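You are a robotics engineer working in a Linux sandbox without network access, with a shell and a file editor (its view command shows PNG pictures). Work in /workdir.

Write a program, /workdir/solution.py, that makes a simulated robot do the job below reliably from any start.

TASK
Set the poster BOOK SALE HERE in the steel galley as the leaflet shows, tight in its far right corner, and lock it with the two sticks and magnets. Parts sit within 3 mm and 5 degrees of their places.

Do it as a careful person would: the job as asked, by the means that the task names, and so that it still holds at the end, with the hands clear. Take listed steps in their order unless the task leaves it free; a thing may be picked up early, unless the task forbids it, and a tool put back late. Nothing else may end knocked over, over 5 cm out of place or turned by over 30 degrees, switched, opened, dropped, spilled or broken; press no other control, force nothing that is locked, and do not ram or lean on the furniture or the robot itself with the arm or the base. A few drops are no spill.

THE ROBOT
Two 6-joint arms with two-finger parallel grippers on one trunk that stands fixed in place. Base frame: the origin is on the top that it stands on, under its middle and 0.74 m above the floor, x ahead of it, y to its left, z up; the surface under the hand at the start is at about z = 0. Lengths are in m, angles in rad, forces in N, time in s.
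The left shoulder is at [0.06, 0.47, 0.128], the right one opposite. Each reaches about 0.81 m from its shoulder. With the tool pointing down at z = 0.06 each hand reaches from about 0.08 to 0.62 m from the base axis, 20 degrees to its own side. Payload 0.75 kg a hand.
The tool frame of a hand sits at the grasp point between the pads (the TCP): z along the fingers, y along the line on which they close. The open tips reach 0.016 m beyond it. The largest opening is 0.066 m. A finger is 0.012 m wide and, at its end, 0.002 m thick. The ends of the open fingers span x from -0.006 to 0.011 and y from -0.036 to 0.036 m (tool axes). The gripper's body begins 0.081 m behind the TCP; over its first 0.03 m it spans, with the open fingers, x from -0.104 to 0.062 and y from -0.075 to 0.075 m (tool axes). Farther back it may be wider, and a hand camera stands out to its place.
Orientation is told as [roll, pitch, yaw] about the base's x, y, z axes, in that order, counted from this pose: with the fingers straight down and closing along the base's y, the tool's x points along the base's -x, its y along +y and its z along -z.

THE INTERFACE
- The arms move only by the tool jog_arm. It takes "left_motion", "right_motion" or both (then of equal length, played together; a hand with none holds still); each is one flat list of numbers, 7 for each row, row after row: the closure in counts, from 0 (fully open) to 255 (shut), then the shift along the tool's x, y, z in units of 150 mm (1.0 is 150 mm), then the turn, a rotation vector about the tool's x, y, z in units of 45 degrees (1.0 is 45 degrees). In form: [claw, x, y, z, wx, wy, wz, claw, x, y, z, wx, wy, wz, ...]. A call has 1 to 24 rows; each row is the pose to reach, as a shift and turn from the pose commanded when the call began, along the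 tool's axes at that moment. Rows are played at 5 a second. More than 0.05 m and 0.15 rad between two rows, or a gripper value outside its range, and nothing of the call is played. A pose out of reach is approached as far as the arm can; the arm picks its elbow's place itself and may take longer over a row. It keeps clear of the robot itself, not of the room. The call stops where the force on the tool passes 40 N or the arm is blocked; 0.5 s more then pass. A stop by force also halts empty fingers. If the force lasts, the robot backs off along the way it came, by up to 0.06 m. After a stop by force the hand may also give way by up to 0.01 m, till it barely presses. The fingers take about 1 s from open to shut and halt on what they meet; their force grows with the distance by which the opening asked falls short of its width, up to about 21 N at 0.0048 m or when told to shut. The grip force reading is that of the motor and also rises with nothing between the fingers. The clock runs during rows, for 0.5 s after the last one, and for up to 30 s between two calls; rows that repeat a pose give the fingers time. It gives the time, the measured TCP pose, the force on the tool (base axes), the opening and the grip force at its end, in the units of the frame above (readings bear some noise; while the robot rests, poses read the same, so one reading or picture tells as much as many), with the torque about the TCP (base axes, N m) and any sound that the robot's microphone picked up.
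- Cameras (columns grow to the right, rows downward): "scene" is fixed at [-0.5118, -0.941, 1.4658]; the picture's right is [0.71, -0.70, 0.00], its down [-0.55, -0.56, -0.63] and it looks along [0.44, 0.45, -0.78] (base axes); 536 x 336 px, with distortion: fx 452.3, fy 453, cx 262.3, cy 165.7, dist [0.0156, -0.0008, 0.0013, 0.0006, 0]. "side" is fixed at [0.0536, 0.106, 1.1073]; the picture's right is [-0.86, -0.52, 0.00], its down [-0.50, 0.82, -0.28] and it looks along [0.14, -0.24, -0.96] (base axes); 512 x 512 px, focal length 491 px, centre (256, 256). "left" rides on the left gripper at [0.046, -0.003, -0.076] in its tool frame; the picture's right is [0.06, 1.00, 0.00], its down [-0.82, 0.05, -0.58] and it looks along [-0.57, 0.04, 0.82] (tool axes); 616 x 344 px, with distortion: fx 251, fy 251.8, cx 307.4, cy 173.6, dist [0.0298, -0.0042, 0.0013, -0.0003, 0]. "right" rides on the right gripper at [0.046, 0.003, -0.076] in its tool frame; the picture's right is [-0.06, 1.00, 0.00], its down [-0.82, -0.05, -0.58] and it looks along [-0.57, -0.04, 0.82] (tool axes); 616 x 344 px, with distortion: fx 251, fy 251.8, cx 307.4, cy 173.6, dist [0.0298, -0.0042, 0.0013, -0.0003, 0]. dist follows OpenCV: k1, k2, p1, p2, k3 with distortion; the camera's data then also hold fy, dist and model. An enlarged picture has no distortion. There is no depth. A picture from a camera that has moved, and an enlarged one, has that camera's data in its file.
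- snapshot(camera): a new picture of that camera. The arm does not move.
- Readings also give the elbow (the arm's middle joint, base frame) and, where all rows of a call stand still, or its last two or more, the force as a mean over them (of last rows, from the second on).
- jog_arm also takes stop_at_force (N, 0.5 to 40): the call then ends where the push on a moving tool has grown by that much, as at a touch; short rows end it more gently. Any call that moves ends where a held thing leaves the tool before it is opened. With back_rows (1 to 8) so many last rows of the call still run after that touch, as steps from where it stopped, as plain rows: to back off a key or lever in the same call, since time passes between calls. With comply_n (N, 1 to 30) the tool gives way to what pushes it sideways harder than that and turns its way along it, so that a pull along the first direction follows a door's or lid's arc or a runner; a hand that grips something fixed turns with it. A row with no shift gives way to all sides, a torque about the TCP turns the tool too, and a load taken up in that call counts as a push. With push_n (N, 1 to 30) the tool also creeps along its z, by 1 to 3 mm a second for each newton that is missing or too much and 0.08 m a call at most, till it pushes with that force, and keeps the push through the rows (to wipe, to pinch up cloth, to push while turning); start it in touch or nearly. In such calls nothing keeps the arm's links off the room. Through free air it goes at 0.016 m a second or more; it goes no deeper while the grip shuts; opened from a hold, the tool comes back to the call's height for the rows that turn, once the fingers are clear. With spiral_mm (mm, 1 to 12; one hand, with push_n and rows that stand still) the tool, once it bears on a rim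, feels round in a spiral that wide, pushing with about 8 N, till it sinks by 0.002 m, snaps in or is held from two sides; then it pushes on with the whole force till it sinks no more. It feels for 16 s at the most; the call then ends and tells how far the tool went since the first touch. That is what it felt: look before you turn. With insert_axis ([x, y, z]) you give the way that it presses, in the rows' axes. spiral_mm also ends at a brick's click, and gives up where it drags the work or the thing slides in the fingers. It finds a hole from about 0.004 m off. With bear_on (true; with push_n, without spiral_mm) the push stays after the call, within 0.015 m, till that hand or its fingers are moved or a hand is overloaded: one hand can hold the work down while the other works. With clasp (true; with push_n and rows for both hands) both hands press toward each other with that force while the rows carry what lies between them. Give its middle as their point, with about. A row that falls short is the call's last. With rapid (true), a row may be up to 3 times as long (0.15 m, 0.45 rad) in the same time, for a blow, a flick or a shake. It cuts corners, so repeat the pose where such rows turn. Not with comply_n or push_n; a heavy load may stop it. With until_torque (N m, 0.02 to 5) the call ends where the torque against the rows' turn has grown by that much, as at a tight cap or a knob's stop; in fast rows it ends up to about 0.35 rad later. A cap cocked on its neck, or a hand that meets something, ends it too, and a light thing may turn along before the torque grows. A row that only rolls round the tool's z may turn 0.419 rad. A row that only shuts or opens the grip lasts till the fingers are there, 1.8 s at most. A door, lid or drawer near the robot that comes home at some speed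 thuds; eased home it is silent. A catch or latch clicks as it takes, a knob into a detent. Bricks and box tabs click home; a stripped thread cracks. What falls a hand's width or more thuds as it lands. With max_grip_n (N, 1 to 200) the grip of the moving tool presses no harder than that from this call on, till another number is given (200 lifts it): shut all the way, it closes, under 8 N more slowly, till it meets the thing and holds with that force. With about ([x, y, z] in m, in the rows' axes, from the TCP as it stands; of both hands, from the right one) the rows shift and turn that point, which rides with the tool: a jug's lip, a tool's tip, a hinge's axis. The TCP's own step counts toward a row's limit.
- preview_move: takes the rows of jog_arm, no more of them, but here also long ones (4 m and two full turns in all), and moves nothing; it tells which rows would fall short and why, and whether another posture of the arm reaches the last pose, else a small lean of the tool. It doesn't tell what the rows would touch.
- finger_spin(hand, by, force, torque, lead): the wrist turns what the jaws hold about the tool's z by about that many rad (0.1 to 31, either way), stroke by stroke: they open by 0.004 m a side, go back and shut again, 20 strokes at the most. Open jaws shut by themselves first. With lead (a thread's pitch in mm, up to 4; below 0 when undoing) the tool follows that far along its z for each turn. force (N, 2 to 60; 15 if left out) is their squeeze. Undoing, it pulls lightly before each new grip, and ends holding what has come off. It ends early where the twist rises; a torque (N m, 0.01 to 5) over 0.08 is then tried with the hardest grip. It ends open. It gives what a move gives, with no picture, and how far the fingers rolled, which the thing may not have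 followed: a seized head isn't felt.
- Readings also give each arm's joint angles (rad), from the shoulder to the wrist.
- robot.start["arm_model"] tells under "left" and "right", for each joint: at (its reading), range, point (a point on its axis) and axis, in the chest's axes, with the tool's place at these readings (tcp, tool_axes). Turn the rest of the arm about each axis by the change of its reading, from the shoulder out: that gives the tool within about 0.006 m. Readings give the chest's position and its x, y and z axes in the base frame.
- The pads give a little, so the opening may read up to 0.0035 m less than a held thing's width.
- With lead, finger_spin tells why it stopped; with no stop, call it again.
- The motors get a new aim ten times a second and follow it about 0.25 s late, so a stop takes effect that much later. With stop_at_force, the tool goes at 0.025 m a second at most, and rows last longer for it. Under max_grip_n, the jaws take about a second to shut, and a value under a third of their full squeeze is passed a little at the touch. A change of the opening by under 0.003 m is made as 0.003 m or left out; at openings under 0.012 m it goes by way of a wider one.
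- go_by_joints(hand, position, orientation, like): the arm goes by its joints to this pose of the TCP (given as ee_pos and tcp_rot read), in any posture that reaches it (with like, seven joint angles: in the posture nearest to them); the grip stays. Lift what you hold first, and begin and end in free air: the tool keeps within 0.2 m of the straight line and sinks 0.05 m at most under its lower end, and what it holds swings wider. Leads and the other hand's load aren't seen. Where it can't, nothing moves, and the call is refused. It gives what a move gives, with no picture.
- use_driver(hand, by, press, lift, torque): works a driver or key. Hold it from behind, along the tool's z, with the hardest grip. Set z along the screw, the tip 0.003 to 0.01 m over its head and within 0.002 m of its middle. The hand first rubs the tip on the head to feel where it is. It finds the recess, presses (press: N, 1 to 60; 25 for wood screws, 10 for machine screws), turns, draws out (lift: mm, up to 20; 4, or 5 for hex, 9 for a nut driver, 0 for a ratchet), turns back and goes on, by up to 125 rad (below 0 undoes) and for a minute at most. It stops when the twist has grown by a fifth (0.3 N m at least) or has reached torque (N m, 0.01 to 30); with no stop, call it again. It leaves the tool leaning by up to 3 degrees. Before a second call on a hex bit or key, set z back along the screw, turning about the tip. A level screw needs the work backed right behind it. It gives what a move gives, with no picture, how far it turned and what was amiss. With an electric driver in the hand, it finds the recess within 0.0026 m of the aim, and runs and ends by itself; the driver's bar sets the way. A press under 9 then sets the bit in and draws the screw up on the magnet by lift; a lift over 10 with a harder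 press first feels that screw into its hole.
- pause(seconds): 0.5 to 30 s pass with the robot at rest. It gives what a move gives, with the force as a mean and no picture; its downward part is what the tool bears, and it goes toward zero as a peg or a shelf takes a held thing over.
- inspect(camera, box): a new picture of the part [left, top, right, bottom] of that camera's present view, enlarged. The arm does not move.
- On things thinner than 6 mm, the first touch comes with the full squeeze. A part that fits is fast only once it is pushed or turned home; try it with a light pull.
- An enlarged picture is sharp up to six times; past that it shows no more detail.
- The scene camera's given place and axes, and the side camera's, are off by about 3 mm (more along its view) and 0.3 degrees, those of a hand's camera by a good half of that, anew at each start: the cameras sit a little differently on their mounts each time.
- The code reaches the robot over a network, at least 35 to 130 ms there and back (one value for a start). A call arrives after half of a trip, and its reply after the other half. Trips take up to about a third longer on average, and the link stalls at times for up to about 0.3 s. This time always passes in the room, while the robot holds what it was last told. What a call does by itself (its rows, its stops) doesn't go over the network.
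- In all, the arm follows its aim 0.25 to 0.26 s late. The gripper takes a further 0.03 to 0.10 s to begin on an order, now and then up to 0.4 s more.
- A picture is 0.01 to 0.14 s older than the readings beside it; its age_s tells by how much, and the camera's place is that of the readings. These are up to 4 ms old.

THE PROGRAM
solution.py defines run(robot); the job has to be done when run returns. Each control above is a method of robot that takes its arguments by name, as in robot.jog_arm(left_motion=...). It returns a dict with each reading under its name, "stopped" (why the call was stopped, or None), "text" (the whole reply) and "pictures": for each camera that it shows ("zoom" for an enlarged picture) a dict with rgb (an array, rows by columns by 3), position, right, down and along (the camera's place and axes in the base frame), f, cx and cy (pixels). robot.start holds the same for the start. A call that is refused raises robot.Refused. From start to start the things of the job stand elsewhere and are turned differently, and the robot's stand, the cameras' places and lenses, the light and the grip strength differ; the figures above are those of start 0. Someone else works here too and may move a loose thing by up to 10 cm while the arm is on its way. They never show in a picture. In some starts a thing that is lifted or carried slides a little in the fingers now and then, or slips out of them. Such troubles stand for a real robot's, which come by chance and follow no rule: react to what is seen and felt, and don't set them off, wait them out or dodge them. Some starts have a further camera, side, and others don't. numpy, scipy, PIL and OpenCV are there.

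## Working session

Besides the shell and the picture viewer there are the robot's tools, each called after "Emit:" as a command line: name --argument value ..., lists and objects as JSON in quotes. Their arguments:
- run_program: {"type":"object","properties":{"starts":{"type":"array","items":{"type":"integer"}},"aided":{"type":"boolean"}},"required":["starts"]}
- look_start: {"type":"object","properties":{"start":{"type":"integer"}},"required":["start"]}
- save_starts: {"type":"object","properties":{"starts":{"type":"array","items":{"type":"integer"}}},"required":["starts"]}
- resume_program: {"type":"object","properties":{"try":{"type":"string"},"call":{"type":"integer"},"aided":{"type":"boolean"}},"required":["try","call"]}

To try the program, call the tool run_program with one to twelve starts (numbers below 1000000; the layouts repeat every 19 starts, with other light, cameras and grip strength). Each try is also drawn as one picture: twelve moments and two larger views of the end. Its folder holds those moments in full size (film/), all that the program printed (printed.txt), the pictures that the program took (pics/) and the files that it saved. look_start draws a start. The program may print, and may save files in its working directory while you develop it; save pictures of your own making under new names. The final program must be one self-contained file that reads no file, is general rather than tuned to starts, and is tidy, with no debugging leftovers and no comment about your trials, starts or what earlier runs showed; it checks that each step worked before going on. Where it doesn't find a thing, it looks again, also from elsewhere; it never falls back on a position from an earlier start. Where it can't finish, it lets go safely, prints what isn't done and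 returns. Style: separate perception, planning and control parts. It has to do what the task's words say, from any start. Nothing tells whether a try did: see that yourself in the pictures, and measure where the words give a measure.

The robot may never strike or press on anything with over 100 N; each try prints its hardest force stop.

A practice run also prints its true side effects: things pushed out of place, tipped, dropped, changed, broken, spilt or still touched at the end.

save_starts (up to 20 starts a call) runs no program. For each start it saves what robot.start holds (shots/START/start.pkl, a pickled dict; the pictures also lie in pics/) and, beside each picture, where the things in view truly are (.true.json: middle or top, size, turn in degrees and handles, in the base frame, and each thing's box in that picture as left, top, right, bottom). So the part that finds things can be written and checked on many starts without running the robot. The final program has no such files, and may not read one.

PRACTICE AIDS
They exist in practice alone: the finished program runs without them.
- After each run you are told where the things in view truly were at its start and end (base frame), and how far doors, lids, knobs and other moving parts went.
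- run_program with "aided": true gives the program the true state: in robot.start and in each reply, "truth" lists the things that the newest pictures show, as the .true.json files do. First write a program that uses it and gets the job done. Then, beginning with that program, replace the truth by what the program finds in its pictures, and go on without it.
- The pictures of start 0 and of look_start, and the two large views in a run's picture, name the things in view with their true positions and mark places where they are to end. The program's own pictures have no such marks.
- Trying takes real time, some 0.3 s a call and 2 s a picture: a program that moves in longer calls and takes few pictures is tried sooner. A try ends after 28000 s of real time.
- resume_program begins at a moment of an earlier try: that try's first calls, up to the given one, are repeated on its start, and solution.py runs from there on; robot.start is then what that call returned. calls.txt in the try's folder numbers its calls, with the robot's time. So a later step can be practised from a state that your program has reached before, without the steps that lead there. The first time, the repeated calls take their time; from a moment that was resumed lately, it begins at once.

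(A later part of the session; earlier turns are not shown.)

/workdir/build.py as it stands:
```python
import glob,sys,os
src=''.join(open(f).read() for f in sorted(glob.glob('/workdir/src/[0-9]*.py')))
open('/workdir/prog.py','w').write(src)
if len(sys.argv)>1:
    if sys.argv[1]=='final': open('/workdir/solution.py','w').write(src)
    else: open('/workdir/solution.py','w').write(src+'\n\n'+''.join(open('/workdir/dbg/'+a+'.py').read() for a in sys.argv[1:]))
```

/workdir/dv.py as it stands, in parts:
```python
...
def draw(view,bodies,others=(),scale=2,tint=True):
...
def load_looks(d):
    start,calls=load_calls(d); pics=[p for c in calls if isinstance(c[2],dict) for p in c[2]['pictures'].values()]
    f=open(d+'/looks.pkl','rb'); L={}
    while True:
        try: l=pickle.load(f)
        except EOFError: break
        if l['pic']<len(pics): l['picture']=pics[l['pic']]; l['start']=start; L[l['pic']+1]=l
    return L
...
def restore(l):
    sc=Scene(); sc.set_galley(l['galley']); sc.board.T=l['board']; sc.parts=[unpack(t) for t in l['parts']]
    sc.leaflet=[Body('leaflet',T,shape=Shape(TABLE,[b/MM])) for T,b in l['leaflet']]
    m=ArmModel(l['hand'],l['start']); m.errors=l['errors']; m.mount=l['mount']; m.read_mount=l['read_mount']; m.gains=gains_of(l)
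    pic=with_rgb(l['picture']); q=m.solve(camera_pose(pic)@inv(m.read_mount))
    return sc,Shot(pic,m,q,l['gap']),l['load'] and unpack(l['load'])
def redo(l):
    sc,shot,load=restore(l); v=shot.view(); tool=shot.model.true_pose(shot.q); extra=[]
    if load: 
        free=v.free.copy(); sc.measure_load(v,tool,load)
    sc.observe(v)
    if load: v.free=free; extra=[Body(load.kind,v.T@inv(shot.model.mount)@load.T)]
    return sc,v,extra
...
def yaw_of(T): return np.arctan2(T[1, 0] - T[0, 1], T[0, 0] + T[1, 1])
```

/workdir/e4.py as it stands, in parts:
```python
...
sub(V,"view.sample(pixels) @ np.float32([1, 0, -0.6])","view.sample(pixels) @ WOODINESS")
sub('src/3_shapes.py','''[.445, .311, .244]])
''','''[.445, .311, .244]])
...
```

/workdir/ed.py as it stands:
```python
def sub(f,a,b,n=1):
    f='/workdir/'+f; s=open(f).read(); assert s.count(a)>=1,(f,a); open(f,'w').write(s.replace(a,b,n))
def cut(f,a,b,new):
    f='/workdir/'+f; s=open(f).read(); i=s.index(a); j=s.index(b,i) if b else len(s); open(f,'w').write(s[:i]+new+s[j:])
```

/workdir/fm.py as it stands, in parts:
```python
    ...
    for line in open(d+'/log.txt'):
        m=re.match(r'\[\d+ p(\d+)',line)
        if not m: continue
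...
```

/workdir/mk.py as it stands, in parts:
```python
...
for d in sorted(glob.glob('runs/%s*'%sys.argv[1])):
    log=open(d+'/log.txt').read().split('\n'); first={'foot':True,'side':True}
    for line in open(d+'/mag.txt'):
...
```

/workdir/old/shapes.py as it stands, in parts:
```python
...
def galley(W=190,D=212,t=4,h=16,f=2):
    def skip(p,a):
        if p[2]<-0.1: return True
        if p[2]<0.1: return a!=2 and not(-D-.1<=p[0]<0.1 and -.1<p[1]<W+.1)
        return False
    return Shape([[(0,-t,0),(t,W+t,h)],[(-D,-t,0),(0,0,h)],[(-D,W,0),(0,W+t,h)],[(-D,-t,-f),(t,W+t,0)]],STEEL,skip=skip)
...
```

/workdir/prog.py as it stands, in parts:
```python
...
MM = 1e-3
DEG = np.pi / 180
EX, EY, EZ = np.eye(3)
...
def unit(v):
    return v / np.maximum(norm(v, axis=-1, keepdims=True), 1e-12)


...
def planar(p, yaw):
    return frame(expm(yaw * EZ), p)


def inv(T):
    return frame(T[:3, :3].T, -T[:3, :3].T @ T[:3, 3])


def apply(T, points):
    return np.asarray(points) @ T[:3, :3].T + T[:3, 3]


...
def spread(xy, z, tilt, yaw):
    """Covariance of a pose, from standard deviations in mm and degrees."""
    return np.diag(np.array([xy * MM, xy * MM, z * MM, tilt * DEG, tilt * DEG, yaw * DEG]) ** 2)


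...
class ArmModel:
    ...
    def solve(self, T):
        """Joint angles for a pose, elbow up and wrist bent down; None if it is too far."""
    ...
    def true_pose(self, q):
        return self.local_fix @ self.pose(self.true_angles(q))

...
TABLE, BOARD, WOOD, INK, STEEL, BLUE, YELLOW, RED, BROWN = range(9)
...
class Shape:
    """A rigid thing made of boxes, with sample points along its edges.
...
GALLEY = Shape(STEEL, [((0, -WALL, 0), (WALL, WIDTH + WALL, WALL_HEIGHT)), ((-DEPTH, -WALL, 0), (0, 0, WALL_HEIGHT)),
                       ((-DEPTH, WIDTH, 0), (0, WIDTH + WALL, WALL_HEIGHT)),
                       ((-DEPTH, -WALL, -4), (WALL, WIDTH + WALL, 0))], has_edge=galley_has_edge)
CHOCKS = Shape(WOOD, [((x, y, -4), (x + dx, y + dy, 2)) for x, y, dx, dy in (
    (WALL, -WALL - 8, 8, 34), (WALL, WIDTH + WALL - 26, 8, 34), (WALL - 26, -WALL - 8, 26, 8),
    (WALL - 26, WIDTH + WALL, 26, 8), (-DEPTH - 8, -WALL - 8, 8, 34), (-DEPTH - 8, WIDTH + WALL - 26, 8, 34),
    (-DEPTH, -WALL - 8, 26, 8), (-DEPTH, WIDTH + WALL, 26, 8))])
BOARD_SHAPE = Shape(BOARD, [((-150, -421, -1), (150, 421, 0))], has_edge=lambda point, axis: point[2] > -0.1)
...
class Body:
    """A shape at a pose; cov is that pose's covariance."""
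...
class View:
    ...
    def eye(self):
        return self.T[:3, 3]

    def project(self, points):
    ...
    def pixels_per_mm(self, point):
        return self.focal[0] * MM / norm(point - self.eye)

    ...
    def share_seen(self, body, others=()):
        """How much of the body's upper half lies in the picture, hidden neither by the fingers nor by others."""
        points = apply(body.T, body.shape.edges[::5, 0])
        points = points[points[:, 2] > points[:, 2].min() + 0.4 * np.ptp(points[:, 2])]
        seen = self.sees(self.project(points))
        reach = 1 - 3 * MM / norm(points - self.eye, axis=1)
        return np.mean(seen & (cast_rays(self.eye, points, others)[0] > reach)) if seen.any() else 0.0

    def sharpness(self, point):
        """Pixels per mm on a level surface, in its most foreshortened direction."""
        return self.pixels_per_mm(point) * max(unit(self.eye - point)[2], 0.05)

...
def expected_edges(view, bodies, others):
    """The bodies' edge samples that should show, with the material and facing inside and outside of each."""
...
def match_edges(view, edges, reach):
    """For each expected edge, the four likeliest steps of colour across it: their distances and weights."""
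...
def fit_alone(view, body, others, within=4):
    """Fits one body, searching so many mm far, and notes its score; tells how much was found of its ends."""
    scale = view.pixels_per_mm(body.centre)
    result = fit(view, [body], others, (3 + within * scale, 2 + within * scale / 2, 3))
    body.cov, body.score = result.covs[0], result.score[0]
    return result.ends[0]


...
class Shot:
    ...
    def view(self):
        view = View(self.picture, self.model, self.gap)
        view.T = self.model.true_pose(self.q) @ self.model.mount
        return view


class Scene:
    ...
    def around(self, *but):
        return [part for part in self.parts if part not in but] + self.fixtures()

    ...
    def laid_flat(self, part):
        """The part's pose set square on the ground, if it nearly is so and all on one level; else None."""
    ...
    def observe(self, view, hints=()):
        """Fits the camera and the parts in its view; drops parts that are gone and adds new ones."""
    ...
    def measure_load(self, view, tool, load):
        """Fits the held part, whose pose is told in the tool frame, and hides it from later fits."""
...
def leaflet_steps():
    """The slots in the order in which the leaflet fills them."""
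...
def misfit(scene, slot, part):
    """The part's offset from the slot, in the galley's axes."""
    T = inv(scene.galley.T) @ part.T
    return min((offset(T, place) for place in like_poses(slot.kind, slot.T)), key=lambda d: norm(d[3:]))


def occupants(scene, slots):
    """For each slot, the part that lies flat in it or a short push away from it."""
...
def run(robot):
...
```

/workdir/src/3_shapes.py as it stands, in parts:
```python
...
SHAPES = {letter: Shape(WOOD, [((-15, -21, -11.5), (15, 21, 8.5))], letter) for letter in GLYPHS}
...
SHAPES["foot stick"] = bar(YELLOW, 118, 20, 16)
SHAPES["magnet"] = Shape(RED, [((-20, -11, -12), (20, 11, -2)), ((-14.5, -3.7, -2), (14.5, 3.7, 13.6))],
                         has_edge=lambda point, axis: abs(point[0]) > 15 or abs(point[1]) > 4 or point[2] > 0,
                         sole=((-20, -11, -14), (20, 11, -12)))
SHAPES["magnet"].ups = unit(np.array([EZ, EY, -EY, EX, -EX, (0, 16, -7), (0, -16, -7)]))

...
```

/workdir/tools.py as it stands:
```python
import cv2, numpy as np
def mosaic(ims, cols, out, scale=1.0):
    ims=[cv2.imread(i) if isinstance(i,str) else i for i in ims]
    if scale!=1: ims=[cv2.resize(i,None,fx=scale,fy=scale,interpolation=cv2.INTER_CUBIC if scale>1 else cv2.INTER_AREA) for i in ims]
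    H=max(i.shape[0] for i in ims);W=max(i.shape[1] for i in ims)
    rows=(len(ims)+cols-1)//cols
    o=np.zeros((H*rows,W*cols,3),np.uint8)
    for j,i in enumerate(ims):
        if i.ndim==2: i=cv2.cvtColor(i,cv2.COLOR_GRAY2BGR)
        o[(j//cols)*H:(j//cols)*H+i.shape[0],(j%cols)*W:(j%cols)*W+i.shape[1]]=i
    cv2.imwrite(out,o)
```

```bash
cd /workdir; cat > t29.py <<'E'
# t29.py run... : independent fits of the magnets at each look, grouped by placement
from dv import *
import re
rows=[]
for d in sys.argv[2:]:
    L=load_looks(d); sl=leaflet_steps(); acts={}; last=None
    for line in open(d+'/log.txt'):
        m=re.match(r'\[\d+ p(\d+)',line)
        if not m: continue
        if ' plan ' in line: last=re.sub(r' cost.*','',line.split(' plan ')[1].strip())
        if ' F gap' in line: acts[int(m[1])+1]=last
    on=False; ep={'foot':0,'side':0}; who={}
    for n,l in L.items():
        a=acts.get(n,'')
        for k in ep:
            if k+' magnet' in a: ep[k]+=1; who[k]=a.split()[-1]; on=True
        if not on: continue
        sc,shot,load=restore(l); v=shot.view()
        if load: sc.measure_load(v,shot.model.true_pose(shot.q),load)
        sc.observe(v); f=occupants(sc,sl)
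        for k,slot in zip(ep,sl[-2:]):
            if slot in f and ep[k]:
                p=f[slot]; sh=v.share_seen(p,sc.around(p))
                if sh<0.5 or v.sharpness(p.centre)<0.6: continue
                b=Body('magnet',sc.laid_flat(p) if sc.laid_flat(p) is not None else p.T,spread(3,0.05,0.1,3)); ends=fit_alone(v,b,sc.around(p),2)
                R=(sc.galley.T@slot.T)[:3,:3]; e=misfit(sc,slot,b); e=np.r_[e[:3]@slot.T[:3,:3]*1e3,e[5]/DEG]
                rows.append(dict(run=d,n=n,k=k,ep=ep[k],who=who[k],hand=l['hand'],e=e,dir=unit(v.eye-b.centre)@R,sh=sh,sharp=v.sharpness(b.centre),score=b.score,ends=ends,own=misfit(sc,slot,p)[:3]@slot.T[:3,:3]*1e3))
pickle.dump(rows,open(sys.argv[1],'wb'))
E
(timeout 560 python t29.py tmp/m1.pkl runs/020_* > tmp/r1.txt 2>&1 &) ; sleep 3; timeout 560 python t29.py tmp/m2.pkl runs/024_* > tmp/r2.txt 2>&1; sleep 15; cat tmp/r1.txt tmp/r2.txt; python - <<'E'
import pickle,numpy as np
np.set_printoptions(precision=2,suppress=True,linewidth=200)
R=pickle.load(open('/workdir/tmp/m1.pkl','rb'))+pickle.load(open('/workdir/tmp/m2.pkl','rb')); print(len(R))
G={}
for r in R: G.setdefault((r['k'],r['run'][5:],r['ep'],r['who'][0]),[]).append(r)
for k in sorted(G): print(*k,' '.join('%s%.1f(%.1f,%.1f)'%(r['hand'][0],r['e'][0],*r['dir'][:2]) for r in G[k]),'own %.1f'%G[k][-1]['own'][0])
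E
```

```text
Traceback (most recent call last):
  File "<stdin>", line 3, in <module>
FileNotFoundError: [Errno 2] No such file or directory: '/workdir/tmp/m1.pkl'
```

```bash
cd /workdir; while pgrep -f t29.py >/dev/null; do sleep 3; done; cat tmp/r1.txt; cat > t30.py <<'E'
import pickle,numpy as np,sys
np.set_printoptions(precision=2,suppress=True,linewidth=200)
R=sum((pickle.load(open(f,'rb')) for f in sys.argv[1:]),[]); print(len(R))
G={}
for r in R: G.setdefault((r['k'],r['run'][5:],r['ep'],r['who'][0]),[]).append(r)
for k in sorted(G): print(k[0],k[1][9:],*k[2:],' '.join('%s%.1f(%.1f,%.1f)'%(r['hand'][0],r['e'][0],*r['dir'][:2]) for r in G[k][:7]),'own %.1f'%G[k][-1]['own'][0])
E
python t30.py tmp/m1.pkl tmp/m2.pkl
```

```text
512
foot 84 1 l l-0.7(-0.3,-0.0) r-1.0(-0.2,-0.7) l-1.8(0.1,-0.7) r-1.6(-0.0,0.1) r-0.7(-0.3,0.5) r0.1(-0.4,0.5) l-2.5(0.3,0.5) own -1.4
foot 88 1 l l-0.0(-0.3,-0.0) r0.3(-0.3,-0.7) l-0.9(0.1,-0.7) r-0.8(-0.0,-0.4) r0.5(-0.6,0.3) r0.9(-0.6,0.3) l0.3(-0.6,0.1) own -1.7
foot 89 1 r r-0.6(-0.3,-0.0) r-1.5(0.3,-0.2) r-1.5(-0.0,-0.4) r-1.6(0.1,-0.7) r-1.6(0.0,-0.1) r-1.5(-0.0,0.1) r-1.4(-0.1,-0.0) own -1.8
foot 89 2 r r7.0(-0.1,-0.0) r6.4(0.3,-0.0) own 6.6
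foot 89 3 r r1.1(0.3,-0.0) r2.5(-0.3,-0.2) r2.0(-0.0,-0.1) r1.7(0.1,-0.7) r1.9(0.1,-0.1) r1.9(-0.1,-0.2) r2.0(-0.0,-0.1) own 1.8
foot 90 1 r r2.7(0.3,-0.0) own 2.7
foot 90 2 r r0.4(0.3,-0.0) r0.7(0.0,-0.7) r-0.1(0.4,-0.5) r-0.5(0.5,0.4) r-0.3(0.5,0.4) r0.9(0.1,-0.1) r1.3(-0.1,-0.4) own 1.0
foot 91 1 r r3.6(-0.3,-0.0) own 3.5
foot 91 2 r r0.7(-0.3,-0.0) r0.9(-0.2,-0.7) r1.0(-0.1,-0.7) r0.3(-0.0,-0.4) r0.5(-0.1,-0.4) r0.4(0.1,-0.1) r0.2(-0.0,-0.1) own 0.0
foot 92 1 r r-4.3(-0.3,0.0) own -4.2
foot 92 2 r r0.9(-0.3,0.0) r0.1(-0.0,-0.4) r-0.2(0.1,-0.4) r0.7(-0.2,-0.7) r-0.1(0.1,-0.7) r0.1(0.0,-0.1) r0.1(-0.0,-0.4) own 0.1
foot 93 1 r r0.7(-0.4,0.0) r0.1(-0.2,-0.3) r0.2(-0.2,-0.7) r-0.8(0.1,-0.7) r-0.5(0.0,-0.1) l-2.1(0.4,-0.6) r-0.1(-0.1,-0.4) own -0.5
foot 94 1 r r3.4(-0.3,-0.0) own 2.8
foot 94 2 r r0.5(-0.3,0.0) r0.7(-0.2,-0.7) r-0.3(0.1,-0.7) r-0.9(0.4,-0.5) r-1.5(0.5,0.4) r-1.6(0.5,0.4) l-1.6(0.4,-0.6) own 0.0
foot 95 1 r r2.2(-0.3,0.0) own 2.1
foot 95 2 r r-0.2(-0.3,0.0) r-0.3(-0.1,-0.1) r-0.8(-0.1,-0.2) r-0.8(-0.0,-0.1) l-3.1(0.8,-0.1) l-3.4(0.8,-0.1) r-2.0(0.4,-0.5) own -1.1
foot 96 1 l l1.1(0.4,0.0) r2.1(0.1,-0.7) l1.9(0.1,-0.5) r2.2(0.0,-0.1) r2.3(-0.1,0.5) r2.3(-0.1,0.7) r2.6(-0.1,-0.5) own 2.1
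foot 96 2 r r0.3(0.3,-0.0) r1.1(-0.0,-0.4) r1.1(0.0,-0.7) r0.2(0.4,-0.5) r0.9(0.1,0.0) l-0.4(0.4,-0.6) l-0.5(0.4,-0.6) own 1.0
foot 97 1 l l0.6(0.3,-0.0) r2.0(-0.2,-0.7) l1.1(0.1,-0.7) r1.5(-0.0,-0.4) r4.1(-0.8,0.1) r4.2(-0.8,0.1) r1.6(-0.0,0.1) own 1.3
foot 98 1 r r-0.7(0.3,-0.0) r0.5(-0.2,-0.7) r-0.2(0.1,-0.7) r0.2(0.0,-0.1) l-1.3(0.4,-0.6) r0.6(-0.1,-0.4) r1.0(-0.3,-0.2) own 0.1
foot 100 1 l l0.5(-0.3,-0.0) r-1.0(-0.2,-0.7) l-0.4(0.1,-0.7) r-0.4(-0.0,0.1) r1.4(-0.6,0.3) r1.5(-0.6,0.3) l0.6(-0.6,0.1) own -0.4
foot 101 1 r r-0.5(-0.3,-0.0) r-1.5(0.1,-0.7) l-1.6(0.1,-0.4) l-2.6(0.4,-0.6) r-1.0(-0.1,-0.5) l-2.7(0.4,-0.6) r-1.0(-0.0,-0.5) own -1.3
foot 102 1 l l0.9(-0.3,-0.0) r0.8(-0.2,-0.7) l-0.1(0.1,-0.7) r-0.1(-0.0,0.1) r3.0(-0.8,0.1) l1.9(-0.7,0.1) l0.2(0.1,-0.5) own -0.5
foot 103 1 l l-0.7(-0.3,-0.0) l-1.4(0.1,-0.7) r-1.3(-0.0,0.1) r-0.4(-0.3,0.5) r0.3(-0.3,0.5) l-1.9(0.3,0.5) r-0.6(-0.1,-0.5) own -1.1
foot 104 1 r r1.0(-0.3,-0.0) r1.1(0.0,-0.3) r1.4(-0.3,-0.3) r1.8(-0.2,-0.3) r1.5(0.0,-0.7) r1.4(-0.0,-0.1) r1.3(0.0,-0.2) own 1.1
foot 105 1 r r1.8(-0.3,0.0) r1.6(-0.2,-0.7) r0.9(0.1,-0.7) l0.7(0.1,-0.5) r1.1(-0.0,-0.1) l-0.4(0.4,-0.6) r1.4(-0.0,-0.4) own 1.1
foot 106 1 r r2.7(-0.3,0.0) own 2.7
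foot 106 2 r r-0.2(-0.3,0.0) r-0.1(-0.2,-0.7) l-1.2(0.1,-0.7) r-1.0(-0.0,-0.4) r-1.0(0.0,-0.4) r-0.2(-0.2,-0.7) l-1.1(0.1,-0.7) own -1.1
foot 107 1 l l0.5(-0.3,-0.0) r0.0(-0.2,-0.7) l-0.7(0.1,-0.7) r-0.4(0.0,-0.4) r2.6(-0.8,0.1) r2.4(-0.7,0.1) l2.0(-0.7,0.0) own -0.5
foot 108 1 r r1.3(-0.3,0.0) r1.1(-0.2,-0.7) r1.4(-0.1,-0.7) r0.8(-0.0,-0.4) r1.1(-0.1,-0.4) r0.6(-0.0,-0.4) r0.8(-0.0,0.1) own 0.7
foot 109 1 r r2.1(0.3,-0.0) r3.5(-0.3,-0.7) r2.6(0.0,-0.7) r2.8(-0.0,-0.1) r2.7(-0.0,0.1) r2.7(0.0,0.0) r3.2(-0.3,0.0) own 2.9
foot 109 2 r r2.5(-0.3,-0.0) r1.6(0.3,-0.5) r2.1(-0.0,-0.2) r2.2(-0.0,-0.1) r2.1(-0.1,-0.1) l-0.3(0.9,-0.1) l-0.3(0.8,-0.1) own 2.2
foot 110 1 r r1.1(-0.3,0.0) r0.2(0.1,-0.7) r0.4(0.0,-0.1) l-0.9(0.4,-0.6) r0.9(-0.1,-0.5) l-1.0(0.4,-0.6) l-0.9(0.4,-0.6) own 0.5
foot 99 1 r r4.3(-0.3,-0.0) own 4.2
foot 99 2 r r0.2(-0.3,0.0) r-0.4(-0.0,-0.1) r-0.5(-0.1,-0.1) r-0.5(0.0,-0.2) l-2.7(0.8,-0.1) l-2.9(0.8,-0.1) r-1.6(0.3,0.0) own -0.6
side 84 2 l l0.5(0.3,0.0) l0.9(0.2,-0.6) l1.8(0.1,-0.0) l0.8(0.3,-0.4) own 1.1
side 88 2 l l-0.3(-0.1,0.0) l-0.4(-0.1,-0.4) l-0.6(0.1,-0.0) l-1.6(0.3,-0.6) l0.6(-0.3,-0.3) own 0.4
side 89 1 l l1.7(0.1,0.0) r2.1(-0.2,-0.5) r1.9(-0.0,-0.1) r1.6(0.1,-0.7) l2.0(-0.0,0.1) l3.8(-0.6,0.4) l3.5(-0.6,0.4) own 2.2
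side 90 1 l l1.6(0.1,0.0) r1.5(0.1,-0.7) r2.1(-0.2,-0.5) l1.8(-0.0,0.1) r2.1(-0.1,-0.1) own 2.1
side 91 1 l l-0.6(0.2,-0.0) l1.7(-0.6,0.4) l1.7(-0.6,0.4) r-0.4(0.2,-0.6) r0.8(-0.2,-0.5) r0.3(0.0,-0.1) r0.1(0.1,-0.7) own 0.4
side 92 1 l l3.2(-0.5,-0.0) r1.7(-0.2,-0.4) r1.1(0.2,-0.0) r1.5(-0.0,-0.1) r1.8(-0.2,-0.5) l1.5(-0.0,-0.1) own 1.5
side 93 1 l l-1.2(0.2,-0.0) r-1.1(0.1,-0.7) l-0.8(0.0,0.1) l-0.5(-0.1,0.4) own -0.6
side 94 1 l l-1.3(0.1,0.0) r-1.5(0.1,-0.7) l-1.4(0.0,0.1) l-0.8(-0.0,0.4) own -0.9
side 95 1 l l-0.2(0.1,0.0) r0.2(-0.2,-0.4) r0.2(0.0,-0.1) r-0.0(-0.1,-0.6) l-0.0(0.0,0.1) own -0.0
side 96 2 r r1.9(0.1,-0.0) l2.2(0.0,-0.2) l2.4(-0.1,0.3) l2.2(0.0,0.1) r1.8(0.1,-0.7) r2.5(-0.2,-0.5) r2.1(0.0,-0.1) own 2.1
side 96 3 l l-1.1(0.2,0.0) r-0.9(0.1,-0.7) r-0.0(-0.2,-0.5) l-0.7(0.0,0.1) r-0.5(-0.1,-0.2) own -0.5
side 97 2 l l3.5(0.1,0.0) l4.1(-0.3,-0.0) own 3.8
side 97 4 l l-0.7(-0.3,-0.0) l-2.0(0.2,-0.4) l-1.5(-0.0,-0.1) l-2.5(0.3,-0.4) r-1.2(-0.2,-0.5) own -2.0
side 98 1 l l1.7(0.2,0.0) r2.2(0.1,-0.7) l2.4(0.0,0.1) r2.6(0.0,-0.1) r2.7(-0.1,-0.0) l2.0(0.2,0.0) own 2.3
side 98 2 l l-0.4(0.2,-0.0) r-0.1(0.1,-0.7) r0.5(-0.2,-0.5) l0.0(0.0,0.1) l0.2(0.0,-0.4) own 0.1
side 100 2 l l1.9(-0.0,0.0) l0.5(0.2,-0.6) l1.5(0.0,0.0) l1.5(-0.0,0.1) own 1.5
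side 101 1 l l2.8(0.2,0.0) l2.8(0.2,0.0) own 2.8
side 101 2 l l0.5(0.2,-0.0) r0.7(0.1,-0.7) l1.2(0.0,0.1) l1.4(-0.1,0.4) own 1.3
side 102 2 l l0.7(0.0,0.0) l0.9(-0.1,-0.5) l0.7(0.1,-0.0) l-0.2(0.2,-0.6) l1.8(-0.3,-0.3) own 1.6
side 103 2 l l1.7(0.3,0.0) l1.7(0.2,-0.6) l2.6(0.0,-0.0) l2.7(0.0,0.1) l2.8(-0.1,0.1) l3.2(-0.3,-0.0) own 2.9
side 103 3 l l0.9(-0.3,-0.0) l-0.5(0.3,-0.4) r0.7(-0.2,-0.5) l0.5(-0.1,-0.1) own 0.5
side 104 1 l l2.6(0.2,0.0) l2.8(0.2,0.0) own 2.8
side 104 2 l l1.0(0.2,0.0) r1.2(0.1,-0.7) r1.7(-0.2,-0.5) r1.6(0.0,-0.1) l1.6(0.0,0.1) own 1.6
side 105 1 l l-1.0(0.2,0.0) r-0.6(0.1,-0.7) l-0.4(0.0,0.1) l-0.1(-0.1,0.4) own -0.2
side 106 1 l l-1.0(0.2,0.0) r-0.3(-0.2,-0.5) l-1.3(0.3,-0.4) l-0.4(-0.1,-0.5) r-0.1(-0.1,-0.7) l0.1(-0.1,0.2) own 0.1
side 107 2 l l-0.7(-0.1,-0.0) l-1.6(0.3,0.0) own -1.2
side 107 3 l l0.6(0.3,0.0) l0.8(0.2,-0.6) l1.8(0.0,-0.0) l0.8(0.3,-0.4) l1.9(-0.1,-0.5) own 1.3
side 108 1 l l0.0(0.1,0.0) r0.0(0.1,-0.7) r0.6(-0.2,-0.5) r0.4(0.0,-0.1) l0.3(0.0,0.1) own 0.3
side 109 1 l l1.1(0.2,0.0) r1.8(0.1,-0.7) l2.2(0.0,-0.1) l2.1(-0.1,0.4) own 2.1
side 110 1 l l2.6(0.2,-0.0) l2.5(0.2,0.0) own 2.5
side 110 2 l l0.1(0.2,0.0) r0.3(0.1,-0.7) l0.4(0.0,0.1) r1.0(-0.1,-0.5) own 0.8
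side 99 1 l l1.1(0.2,0.0) r1.7(0.1,-0.7) l1.9(0.0,0.1) l2.0(-0.1,0.3) l2.3(-0.2,0.1) r2.1(-0.1,0.0) own 2.2
```

```bash
cd /workdir; cat > t31.py <<'E'
from dv import *
R=pickle.load(open('tmp/m2.pkl','rb')); ims=[]
def pick(dx,dy): return min((r for r in R if r['sh']>.8),key=lambda r:np.hypot(r['dir'][0]-dx,r['dir'][1]-dy)-.1*r['sharp'])
for dx,dy in ((0,0),(-.3,0),(-.6,.2),(-.8,.1),(0,-.4),(0,-.7),(.4,-.6),(.3,.5)):
    r=pick(dx,dy); L=load_looks(r['run']); sc,v,_=redo(L[r['n']]); sl=leaflet_steps(); p=occupants(sc,sl)[sl[-2 if r['k']=='foot' else -1]]
    print(r['run'],r['n'],r['dir'],r['sharp'])
    S=6; c=(v.project(p.centre)*S).astype(int); h=int(32*v.pixels_per_mm(p.centre)*S)
    for b in ([],[p]):
        im=draw(v,b,sc.around(p),S,False); im=cv2.copyMakeBorder(im,h,h,h,h,0)[c[1]:c[1]+2*h,c[0]:c[0]+2*h]; ims.append(cv2.resize(im,(440,440)))
mosaic(ims,4,'tmp/a.png')
E
python t31.py
```

```text
runs/024_start102 161 [0.03 0.01 1.  ] 1.664087519627839
runs/024_start99 128 [-0.29 -0.    0.96] 1.633637856837985
runs/024_start100 143 [-0.59  0.12  0.8 ] 1.0400810760734018
runs/024_start102 158 [-0.76  0.1   0.65] 0.7440660816156068
runs/024_start106 143 [ 0.   -0.38  0.92] 1.3696456963558137
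runs/024_start104 139 [ 0.03 -0.71  0.71] 0.7925134616347838
runs/024_start102 167 [ 0.25 -0.61  0.75] 0.8978139307133984
runs/024_start103 148 [0.31 0.5  0.81] 1.253158831975809
```

View /workdir/tmp/a.png

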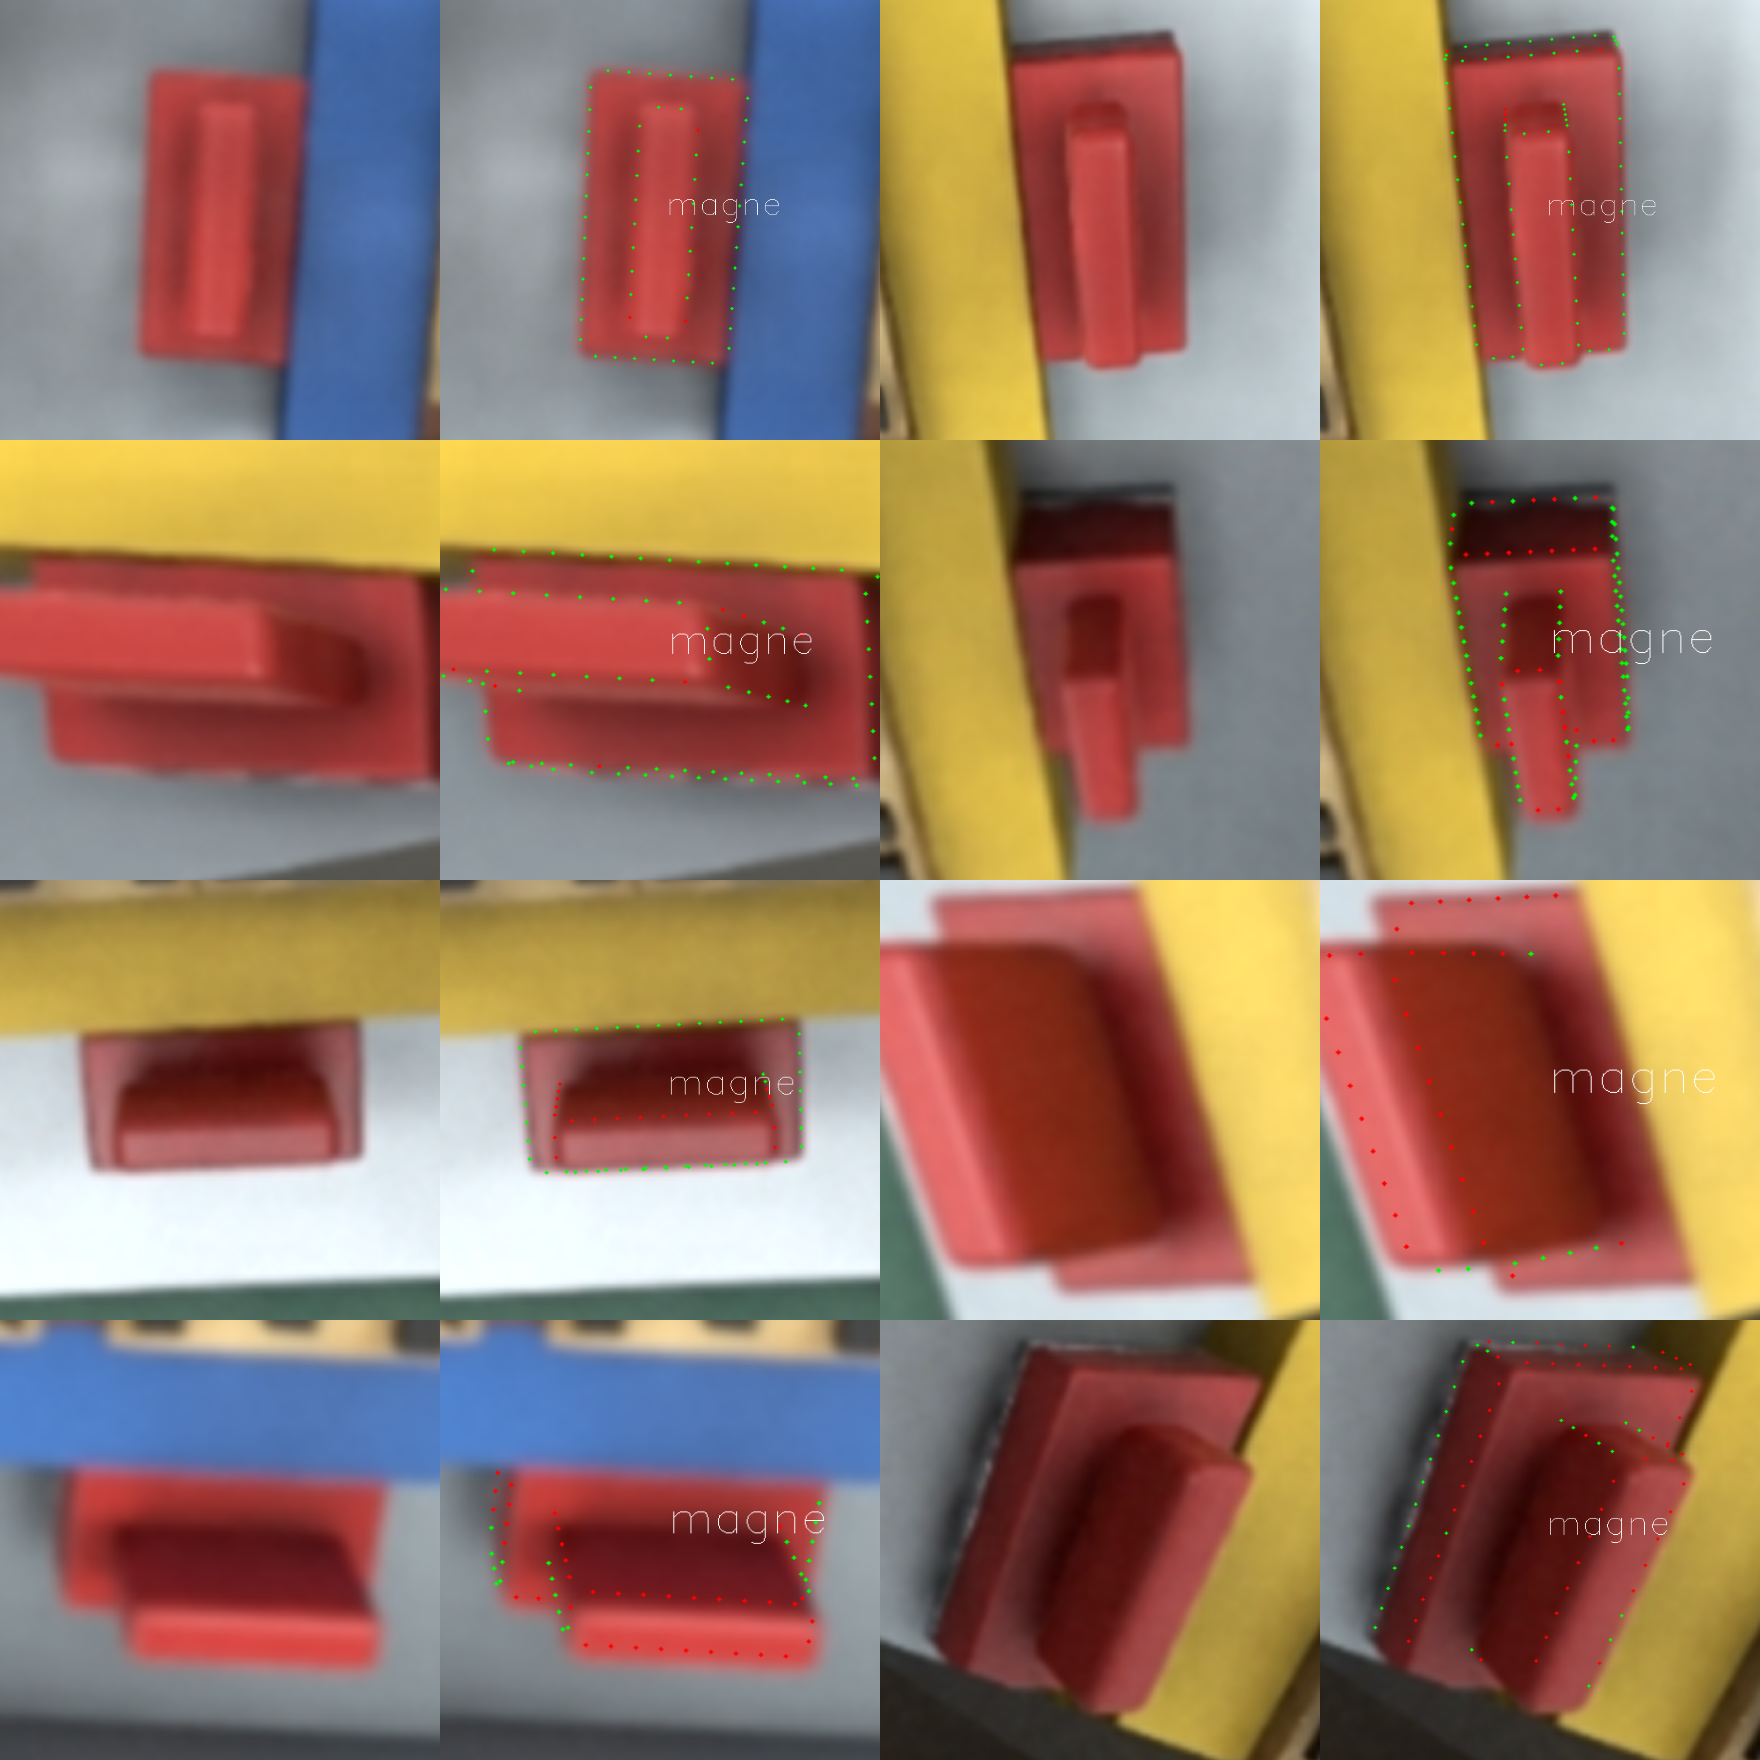

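```bash
cd /workdir; cat > t32.py <<'E'
# bundle fit of the magnet's dimensions
from dv import *
R=pickle.load(open('tmp/m1.pkl','rb'))+pickle.load(open('tmp/m2.pkl','rb')); G={}
for r in R:
    if r['sh']>.7: G.setdefault((r['run'],r['k'],r['ep']),[]).append(r)
G={k:g[:7] for k,g in G.items() if len(g)>=5 and np.ptp([r['dir'][0] for r in g])>.35}
keys=sorted(G,key=lambda k:-np.ptp([r['dir'][0] for r in G[k]]))[:22]; sl=leaflet_steps(); data=[]
for k in keys:
    L=load_looks(k[0]); g=[]
    for r in G[k]:
        sc,v,_=redo(L[r['n']]); p=occupants(sc,sl).get(sl[-2 if k[1]=='foot' else -1])
        if p is None: continue
        v.rgb=v.rgb.astype(np.float16); g.append((v,[(o.kind,o.T) for o in sc.around(p)],inv(sc.galley.T)@p.T,sc.galley.T))
    data.append(g)
pickle.dump(data,open('tmp/mdata.pkl','wb')); print(sum(map(len,data)))
E
timeout 570 python t32.py
cat > t33.py <<'E'
from dv import *
data=pickle.load(open('tmp/mdata.pkl','rb')); SH={'galley':GALLEY,'chocks':CHOCKS,'board':BOARD_SHAPE}
def shape(a,b,c,d,z0,z1,z2):
    return Shape(RED,[((-a,-b,z0),(a,b,z1)),((-c,-d,z1),(c,d,z2))],has_edge=lambda p,ax:abs(p[0])>c+.5 or abs(p[1])>d+.3 or p[2]>z1+2,sole=((-a,-b,0),(a,b,z0)))
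P=np.array([20,11,14.5,3.7,2,12,27.6]); poses=[np.r_[g[-1][2][:2,3],yaw_of(g[-1][2])] for g in data]
for it,(reach,width) in enumerate([(7,3),(6,2),(5,1.5),(4,1),(3,.8),(3,.7),(3,.7)]):
    S=shape(*P); N=7+3*len(data); H=np.eye(N)*1e-3; bb=np.zeros(N); hits=[]
    for i,g in enumerate(data):
        for v,others,_,Tg in g:
            v.rgb=v.rgb.astype(np.float32)
            T=Tg@planar([*poses[i][:2],0],poses[i][2]); body=Body('magnet',T,shape=S); oth=[Body(k,t,shape=SH.get(k)) for k,t in others]
            e=expected_edges(v,[body],oth); D,W,tr=match_edges(v,e,reach); v.rgb=v.rgb.astype(np.float16)
            slope=np.stack([((v.project(e.points+1e-5*ax)-e.pixels)*e.across).sum(1)/1e-5 for ax in np.eye(3)],1)*1e-3
            loc=apply(inv(T),e.points)*1e3; sl=slope@T[:3,:3]; on=lambda u,w:np.abs(np.abs(u)-w)<1e-3; sg=np.sign(loc)
            J=np.zeros((len(D),N))
            J[:,0]=on(loc[:,0],P[0])*sg[:,0]*sl[:,0]; J[:,1]=on(loc[:,1],P[1])*sg[:,1]*sl[:,1]; J[:,2]=on(loc[:,0],P[2])*sg[:,0]*sl[:,0]; J[:,3]=on(loc[:,1],P[3])*sg[:,1]*sl[:,1]
            for j in (4,5,6): J[:,j]=on(loc[:,2],P[j])*sl[:,2]
            J[:,7+3*i:9+3*i]=(slope@Tg[:3,:3])[:,:2]; J[:,9+3*i]=np.cross(e.points-T[:3,3],slope)[:,2]*1e3*DEG
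            lk=W*np.exp(-.5*(D/width)**2); tot=lk.sum(1); w=tr*tot/(tot+.1); aim=(lk*D).sum(1)/np.maximum(tot,1e-9)
            H+=(J.T*w)@J; bb+=J.T@(w*aim); hits.append((np.minimum(2*W,1)*np.exp(-.5*D**2)).max(1)@tr/tr.sum())
    x=np.linalg.solve(H,bb)*1.3; P=P+x[:7]
    for i in range(len(data)): poses[i]=poses[i]+x[7+3*i:10+3*i]*[MM,MM,DEG]
    print(P,'score %.3f'%np.mean(hits),flush=True)
sl=leaflet_steps()
print(*['%.1f,%.1f'%tuple(min((p[:2]-s.T[:2,3] for s in sl[-2:]),key=norm)*1e3) for p in poses])
E
timeout 300 python t33.py
```

```text
145
[19.67 10.99 14.41  3.62  3.11 14.68 29.8 ] score 0.528
[19.8  11.   14.43  3.51  3.44 14.98 30.17] score 0.761
[19.82 11.01 14.44  3.47  3.53 14.88 30.16] score 0.784
[19.86 11.   14.51  3.48  3.68 14.85 30.15] score 0.786
[19.87 10.99 14.57  3.48  3.74 14.83 30.14] score 0.790
[19.88 10.99 14.59  3.49  3.77 14.83 30.13] score 0.792
[19.88 10.99 14.6   3.5   3.77 14.82 30.12] score 0.793
-0.1,1.2 -0.1,2.1 -0.2,0.3 -0.1,-0.8 -0.3,-0.5 -0.3,1.4 -0.2,1.9 -0.3,-0.3 -0.3,0.3 0.2,0.3 -0.3,-0.1 -0.2,-0.8 1.9,0.8 1.5,-0.0 -0.0,-0.2 -0.3,1.1 -0.3,-1.2 2.6,-0.0 -1.6,-0.0 -0.5,-0.0 0.8,0.1 -0.1,2.7
```

```bash
cd /workdir; python - <<'E'
from ed import *
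sub('src/3_shapes.py','''SHAPES["magnet"] = Shape(RED, [((-20, -11, -12), (20, 11, -2)), ((-14.5, -3.7, -2), (14.5, 3.7, 13.6))],
                         has_edge=lambda point, axis: abs(point[0]) > 15 or abs(point[1]) > 4 or point[2] > 0,
                         sole=((-20, -11, -14), (20, 11, -12)))
SHAPES["magnet"].ups = unit(np.array([EZ, EY, -EY, EX, -EX, (0, 16, -7), (0, -16, -7)]))''','''SHAPES["magnet"] = Shape(RED, [((-20, -11, -11.2), (20, 11, 0)), ((-14.6, -3.6, 0), (14.6, 3.6, 15))],
                         has_edge=lambda point, axis: abs(point[0]) > 15 or abs(point[1]) > 4 or point[2] > 2,
                         sole=((-20, -11, -15), (20, 11, -11.2)))
SHAPES["magnet"].ups = unit(np.array([EZ, EY, -EY, EX, -EX, (0, 15, -7), (0, -15, -7)]))''')
E
python build.py; grep -h "look.*load" runs/024_*/log.txt | awk '{print}' >/dev/null; for d in runs/024_*; do awk '/plan the (foot|side) magnet/{m=1} m&&/look.*load/{sub(/.*load/,"");sub(/\|.*/,"");printf "%s;",$0} END{print ""}' $d/log.txt; done; cat dbg/mag.py; cat mg2.py | head -40
(timeout 560 python t29.py tmp/m1n.pkl runs/020_* > tmp/r1.txt 2>&1 &) ; sleep 3; timeout 560 python t29.py tmp/m2n.pkl runs/024_* > tmp/r2.txt 2>&1
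```

```text
 [ 1.2  0.2 -0.7] [-0.4  1.3  0. ] s0.73 ; [-1.7 -0.  -0.2] [ 0.1  1.5 -0.4] s0.78 ; [-0.2  0.1  0.9] [-0.1 -0.9 -0.1] s0.89 ;
 [-1.1  0.1 -0.4] [0.2 0.4 0.1] s0.63 ; [-1.4  0.1  2.5] [-0.3 -0.4  0. ] s0.79 ; [-0.9  0.  -1.5] [-0.4  0.2  0.1] s0.74 ;
 [ 1.  -0.1 -1.8] [-0.2  0.5  0.1] s0.77 ; [ 0.3 -0.2 -0.7] [ 0.2  1.3 -0.4] s0.81 ; [ 0.6  0.3 -0.3] [ 0.4 -0.8  0. ] s0.87 ;
 [-0.6  0.  -2. ] [ 0.2  0.2 -0.1] s0.70 ; [-1.9  0.3 -0.6] [ 0.9  1.4 -0.8] s0.73 ; [-0.9  0.1 -0.4] [-0.2  0.6  0.1] s0.76 ; [-0.7  0.  -1.7] [-0.1  0.2 -0.1] s0.83 ;
 [-2.4 -0.1 -1.3] [ 0.   0.2 -0.3] s0.59 ; [-0.8 -0.  -0.8] [-0.2  1.6  0.1] s0.73 ; [-0.6  0.1 -1.3] [-0.4  1.7 -0.2] s0.79 ;
 [ 2.3 -0.1 -0.3] [-0.3  1.1 -0.4] s0.74 ; [ 1.4  0.3 -0.3] [-0.4  1.6  0.1] s0.76 ;
 [ 2.2 -0.   0.3] [ 0.   0.3 -0.4] s0.67 ; [ 1.9  0.  -0.9] [ 0.2  0.7 -0.3] s0.69 ; [-0.3  0.2  0.8] [-0.3 -0.3 -0.2] s0.78 ;
 [ 0.3 -0.1 -1.4] [ 0.1  1.  -0.6] s0.71 ; [ 0.8 -0.1 -0.7] [0.3 0.2 0. ] s0.81 ; [ 0.9 -0.  -1.4] [-0.1 -0.8  0.1] s0.76 ; [ 0.6  0.1 -1.8] [-0.2  1.1  0.1] s0.74 ;
 [ 1.   0.  -1.5] [0.3 0.  0.2] s0.69 ; [ 1.5  0.1 -1.3] [ 0.1  0.2 -0. ] s0.90 ;
 [ 0.4 -0.2  0.4] [ 0.2  2.  -0. ] s0.71 ; [-2.6  0.2 -1.1] [ 0.8  0.9 -1.3] s0.68 ; [0.1 0.2 0.3] [-0.5  2.6 -0.1] s0.81 ;
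 [ 0.1 -0.1 -1.2] [ 1.3  1.3 -0.5] s0.72 ; [-0.6  0.2  0.6] [-0.4  0.9  0.1] s0.72 ; [-1.4  0.3 -1.3] [-0.3  1.5  0.1] s0.73 ;
 [ 0.6  0.1 -1.6] [ 1.   1.1 -0.8] s0.69 ; [ 1.8  0.1 -1.3] [ 0.3  0.9 -0.5] s0.74 ; [ 1.5  0.3 -1.6] [-0.5  1.8 -0. ] s0.76 ;
# aided experiment: which motion shifts the parts; forced nudges with variants
import random as _rnd
MAG=open('mag.txt','w')
STATE=SimpleNamespace(prev=None,forced=0,up='A',down='a',rng=_rnd.Random(_os.getcwd()),job=None)
def probe(tag):
    t=REC.r.snapshot(camera='scene')['truth']; t=t['things'] if isinstance(t,dict) else t
    now=[(x['name'],np.array(x['centre'])*1e3) for x in t]; out=[]
    if STATE.prev:
        for n,c in now:
            same=[c0 for n0,c0 in STATE.prev if n0==n and norm(c0-c)<12]
            if same and STATE.job.scene.in_galley(c/1e3):
                d=(c-min(same,key=lambda c0:norm(c0-c))).round().astype(int)
                if d.any(): out.append('%s%s'%(n.split()[1][:4],tuple(d.tolist())))
    STATE.prev=now+[(n0,c0) for n0,c0 in (STATE.prev or []) if not any(n==n0 and norm(c0-c)<12 for n,c in now)]
    print('[%d p%d]'%(REC.n,REC.npic),tag,*out,file=MAG,flush=True)
_pick=Job.pick
def pick(s,plan):
    STATE.job=s
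    if not (plan.part.kind=='magnet' and s.scene.in_galley(plan.part.centre)): return _pick(s,plan)
    arm=plan.arm; probe('before')
    arm.descend(plan.part.T@plan.grasp.T,plan.hover,plan.gap); s.take_hold(plan); probe('gripped')
    s.scene.parts.remove(plan.part)
    v='B'; arm.follow([shifted(arm.pose,16*MM*EZ)],pace=1.5*MM)
    arm.follow([plan.hover]); probe('LIFT '+v+' '+arm.hand)
Job.pick=pick
_deliver=Job.deliver
def deliver(s):
    if s.load.kind!='magnet' or not s.carrying.tight: return _deliver(s)
    plan,load,arm=s.carrying,s.load,s.carrying.arm
    for attempt in range(4):
        landing=s.planner.landing_of(arm,load,plan)
        if attempt and norm(offset(landing.hover,arm.pose)*[1,1,.5,.1,.1,.1])<15*MM: break
        s.go(arm,landing.hover); s.check_load(); grasped=load.T; s.look(arm)
        if plan.is_nudge and norm(offset(load.T,grasped)*[1,1,1,.05,.05,.05])<5*MM: load.T=grasped
    plan.setbacks+=1
    probe('hover'); arm.descend(landing.low,landing.hover); s.check_load(); probe('low')
    v=STATE.rng.choice('cde'); way=[shifted(landing.home,h*MM*EZ) for h in (2.5,-2)]
    if v=='e':
        arm.follow(way[:1],force=landing.slide,pace=6*MM); probe('slid')
        arm.follow(way[1:],force=landing.slide-EZ,pace=6*MM)
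    else:
        way=[shifted(landing.home,h*MM*EZ) for h in (2.5,2.5 if v=='d' else 1)]
        play=arm._play; arm._play=lambda c: play(c[:-1])
        try: arm.follow(way[1:],force=(2 if v=='d' else 1)*landing.slide,pace=6*MM)
        finally: del arm._play
        probe('slid')
    probe('DOWN '+v+' '+arm.hand+' miss %s'%(arm.miss(way[1])*1e3))
    s.let_go(landing.rest,landing.gap); probe('OPEN '+v); s.withdraw(arm,-2*MM*landing.slide*(v!='e')); probe('AWAY '+v)
Job.deliver=deliver
_np2=Job.next_plan
def next_plan2(s):
    if STATE.forced<7 and s.rounds==0 and s.reached==len(s.slots)-1 and STATE.prev and s.slots[-1] in s.filled() and s.slots[-2] in s.filled():
        slot=s.slots[-2+STATE.forced%2]; return slot,s.planner.transfer([s.filled()[slot]],slot)
    return _np2(s)
Job.next_plan=next_plan2
_act=Job.act
def act(s,slot,plan):
    if s.reached==len(s.slots)-1 and s.slots[-1] in s.filled() and STATE.forced<7:
        STATE.forced+=1; _act(s,slot,plan); s.tries[slot,'act']=s.tries[slot,'all']=0
    else: _act(s,slot,plan)
Job.act=act
# mg2.py runs... : magnet set-downs: error along the tool's forward direction, load offset, height miss
from dv import *
import re
def vec(s): return np.array(s.split(),float)
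for d in sys.argv[1:]:
    LK=load_looks(d)
    L=open(d+'/log.txt').read().split('\n'); plan=''
    for i,l in enumerate(L):
        if ' plan ' in l: plan=l
        if 'magnet FETCH' in plan and ' F gap' in l:
            m=re.search(r'miss \[([^\]]*)\]',l); lo=re.search(r'miss \[([^\]]*)\]',L[i-1])
            pre=[x for x in L[:i] if ' look ' in x][-1]; post=[x for x in L[i:] if ' look ' in x][0]
            ld=re.search(r'load \[([^\]]*)\]',pre); n=int(re.search(r' p(\d+)',pre).group(1))
            sc,shot,load=restore(LK[n]); T=shot.model.true_pose(shot.q); f=-T[:3,0]*[1,1,0]; f/=norm(f)
            e=np.r_[vec(' '.join(post.split(';')[-2].split()[1:3])),0]
            print(d[5:],n,plan.split('plan the ')[1][:4],'nudge' if 'gap 16' in plan else 'first',shot.model.hand if hasattr(shot.model,'hand') else '', 'fwd',f[:2].round(),'lean',plan.split('lean')[1].split()[0],'err fwd %.1f'%(e@f),'lowmiss fwd %.1f'%(vec(lo.group(1))@f),'endmiss fwd %.1f z %.1f'%(vec(m.group(1))@f,vec(m.group(1))[2]-2),'load',vec(ld.group(1)))
```

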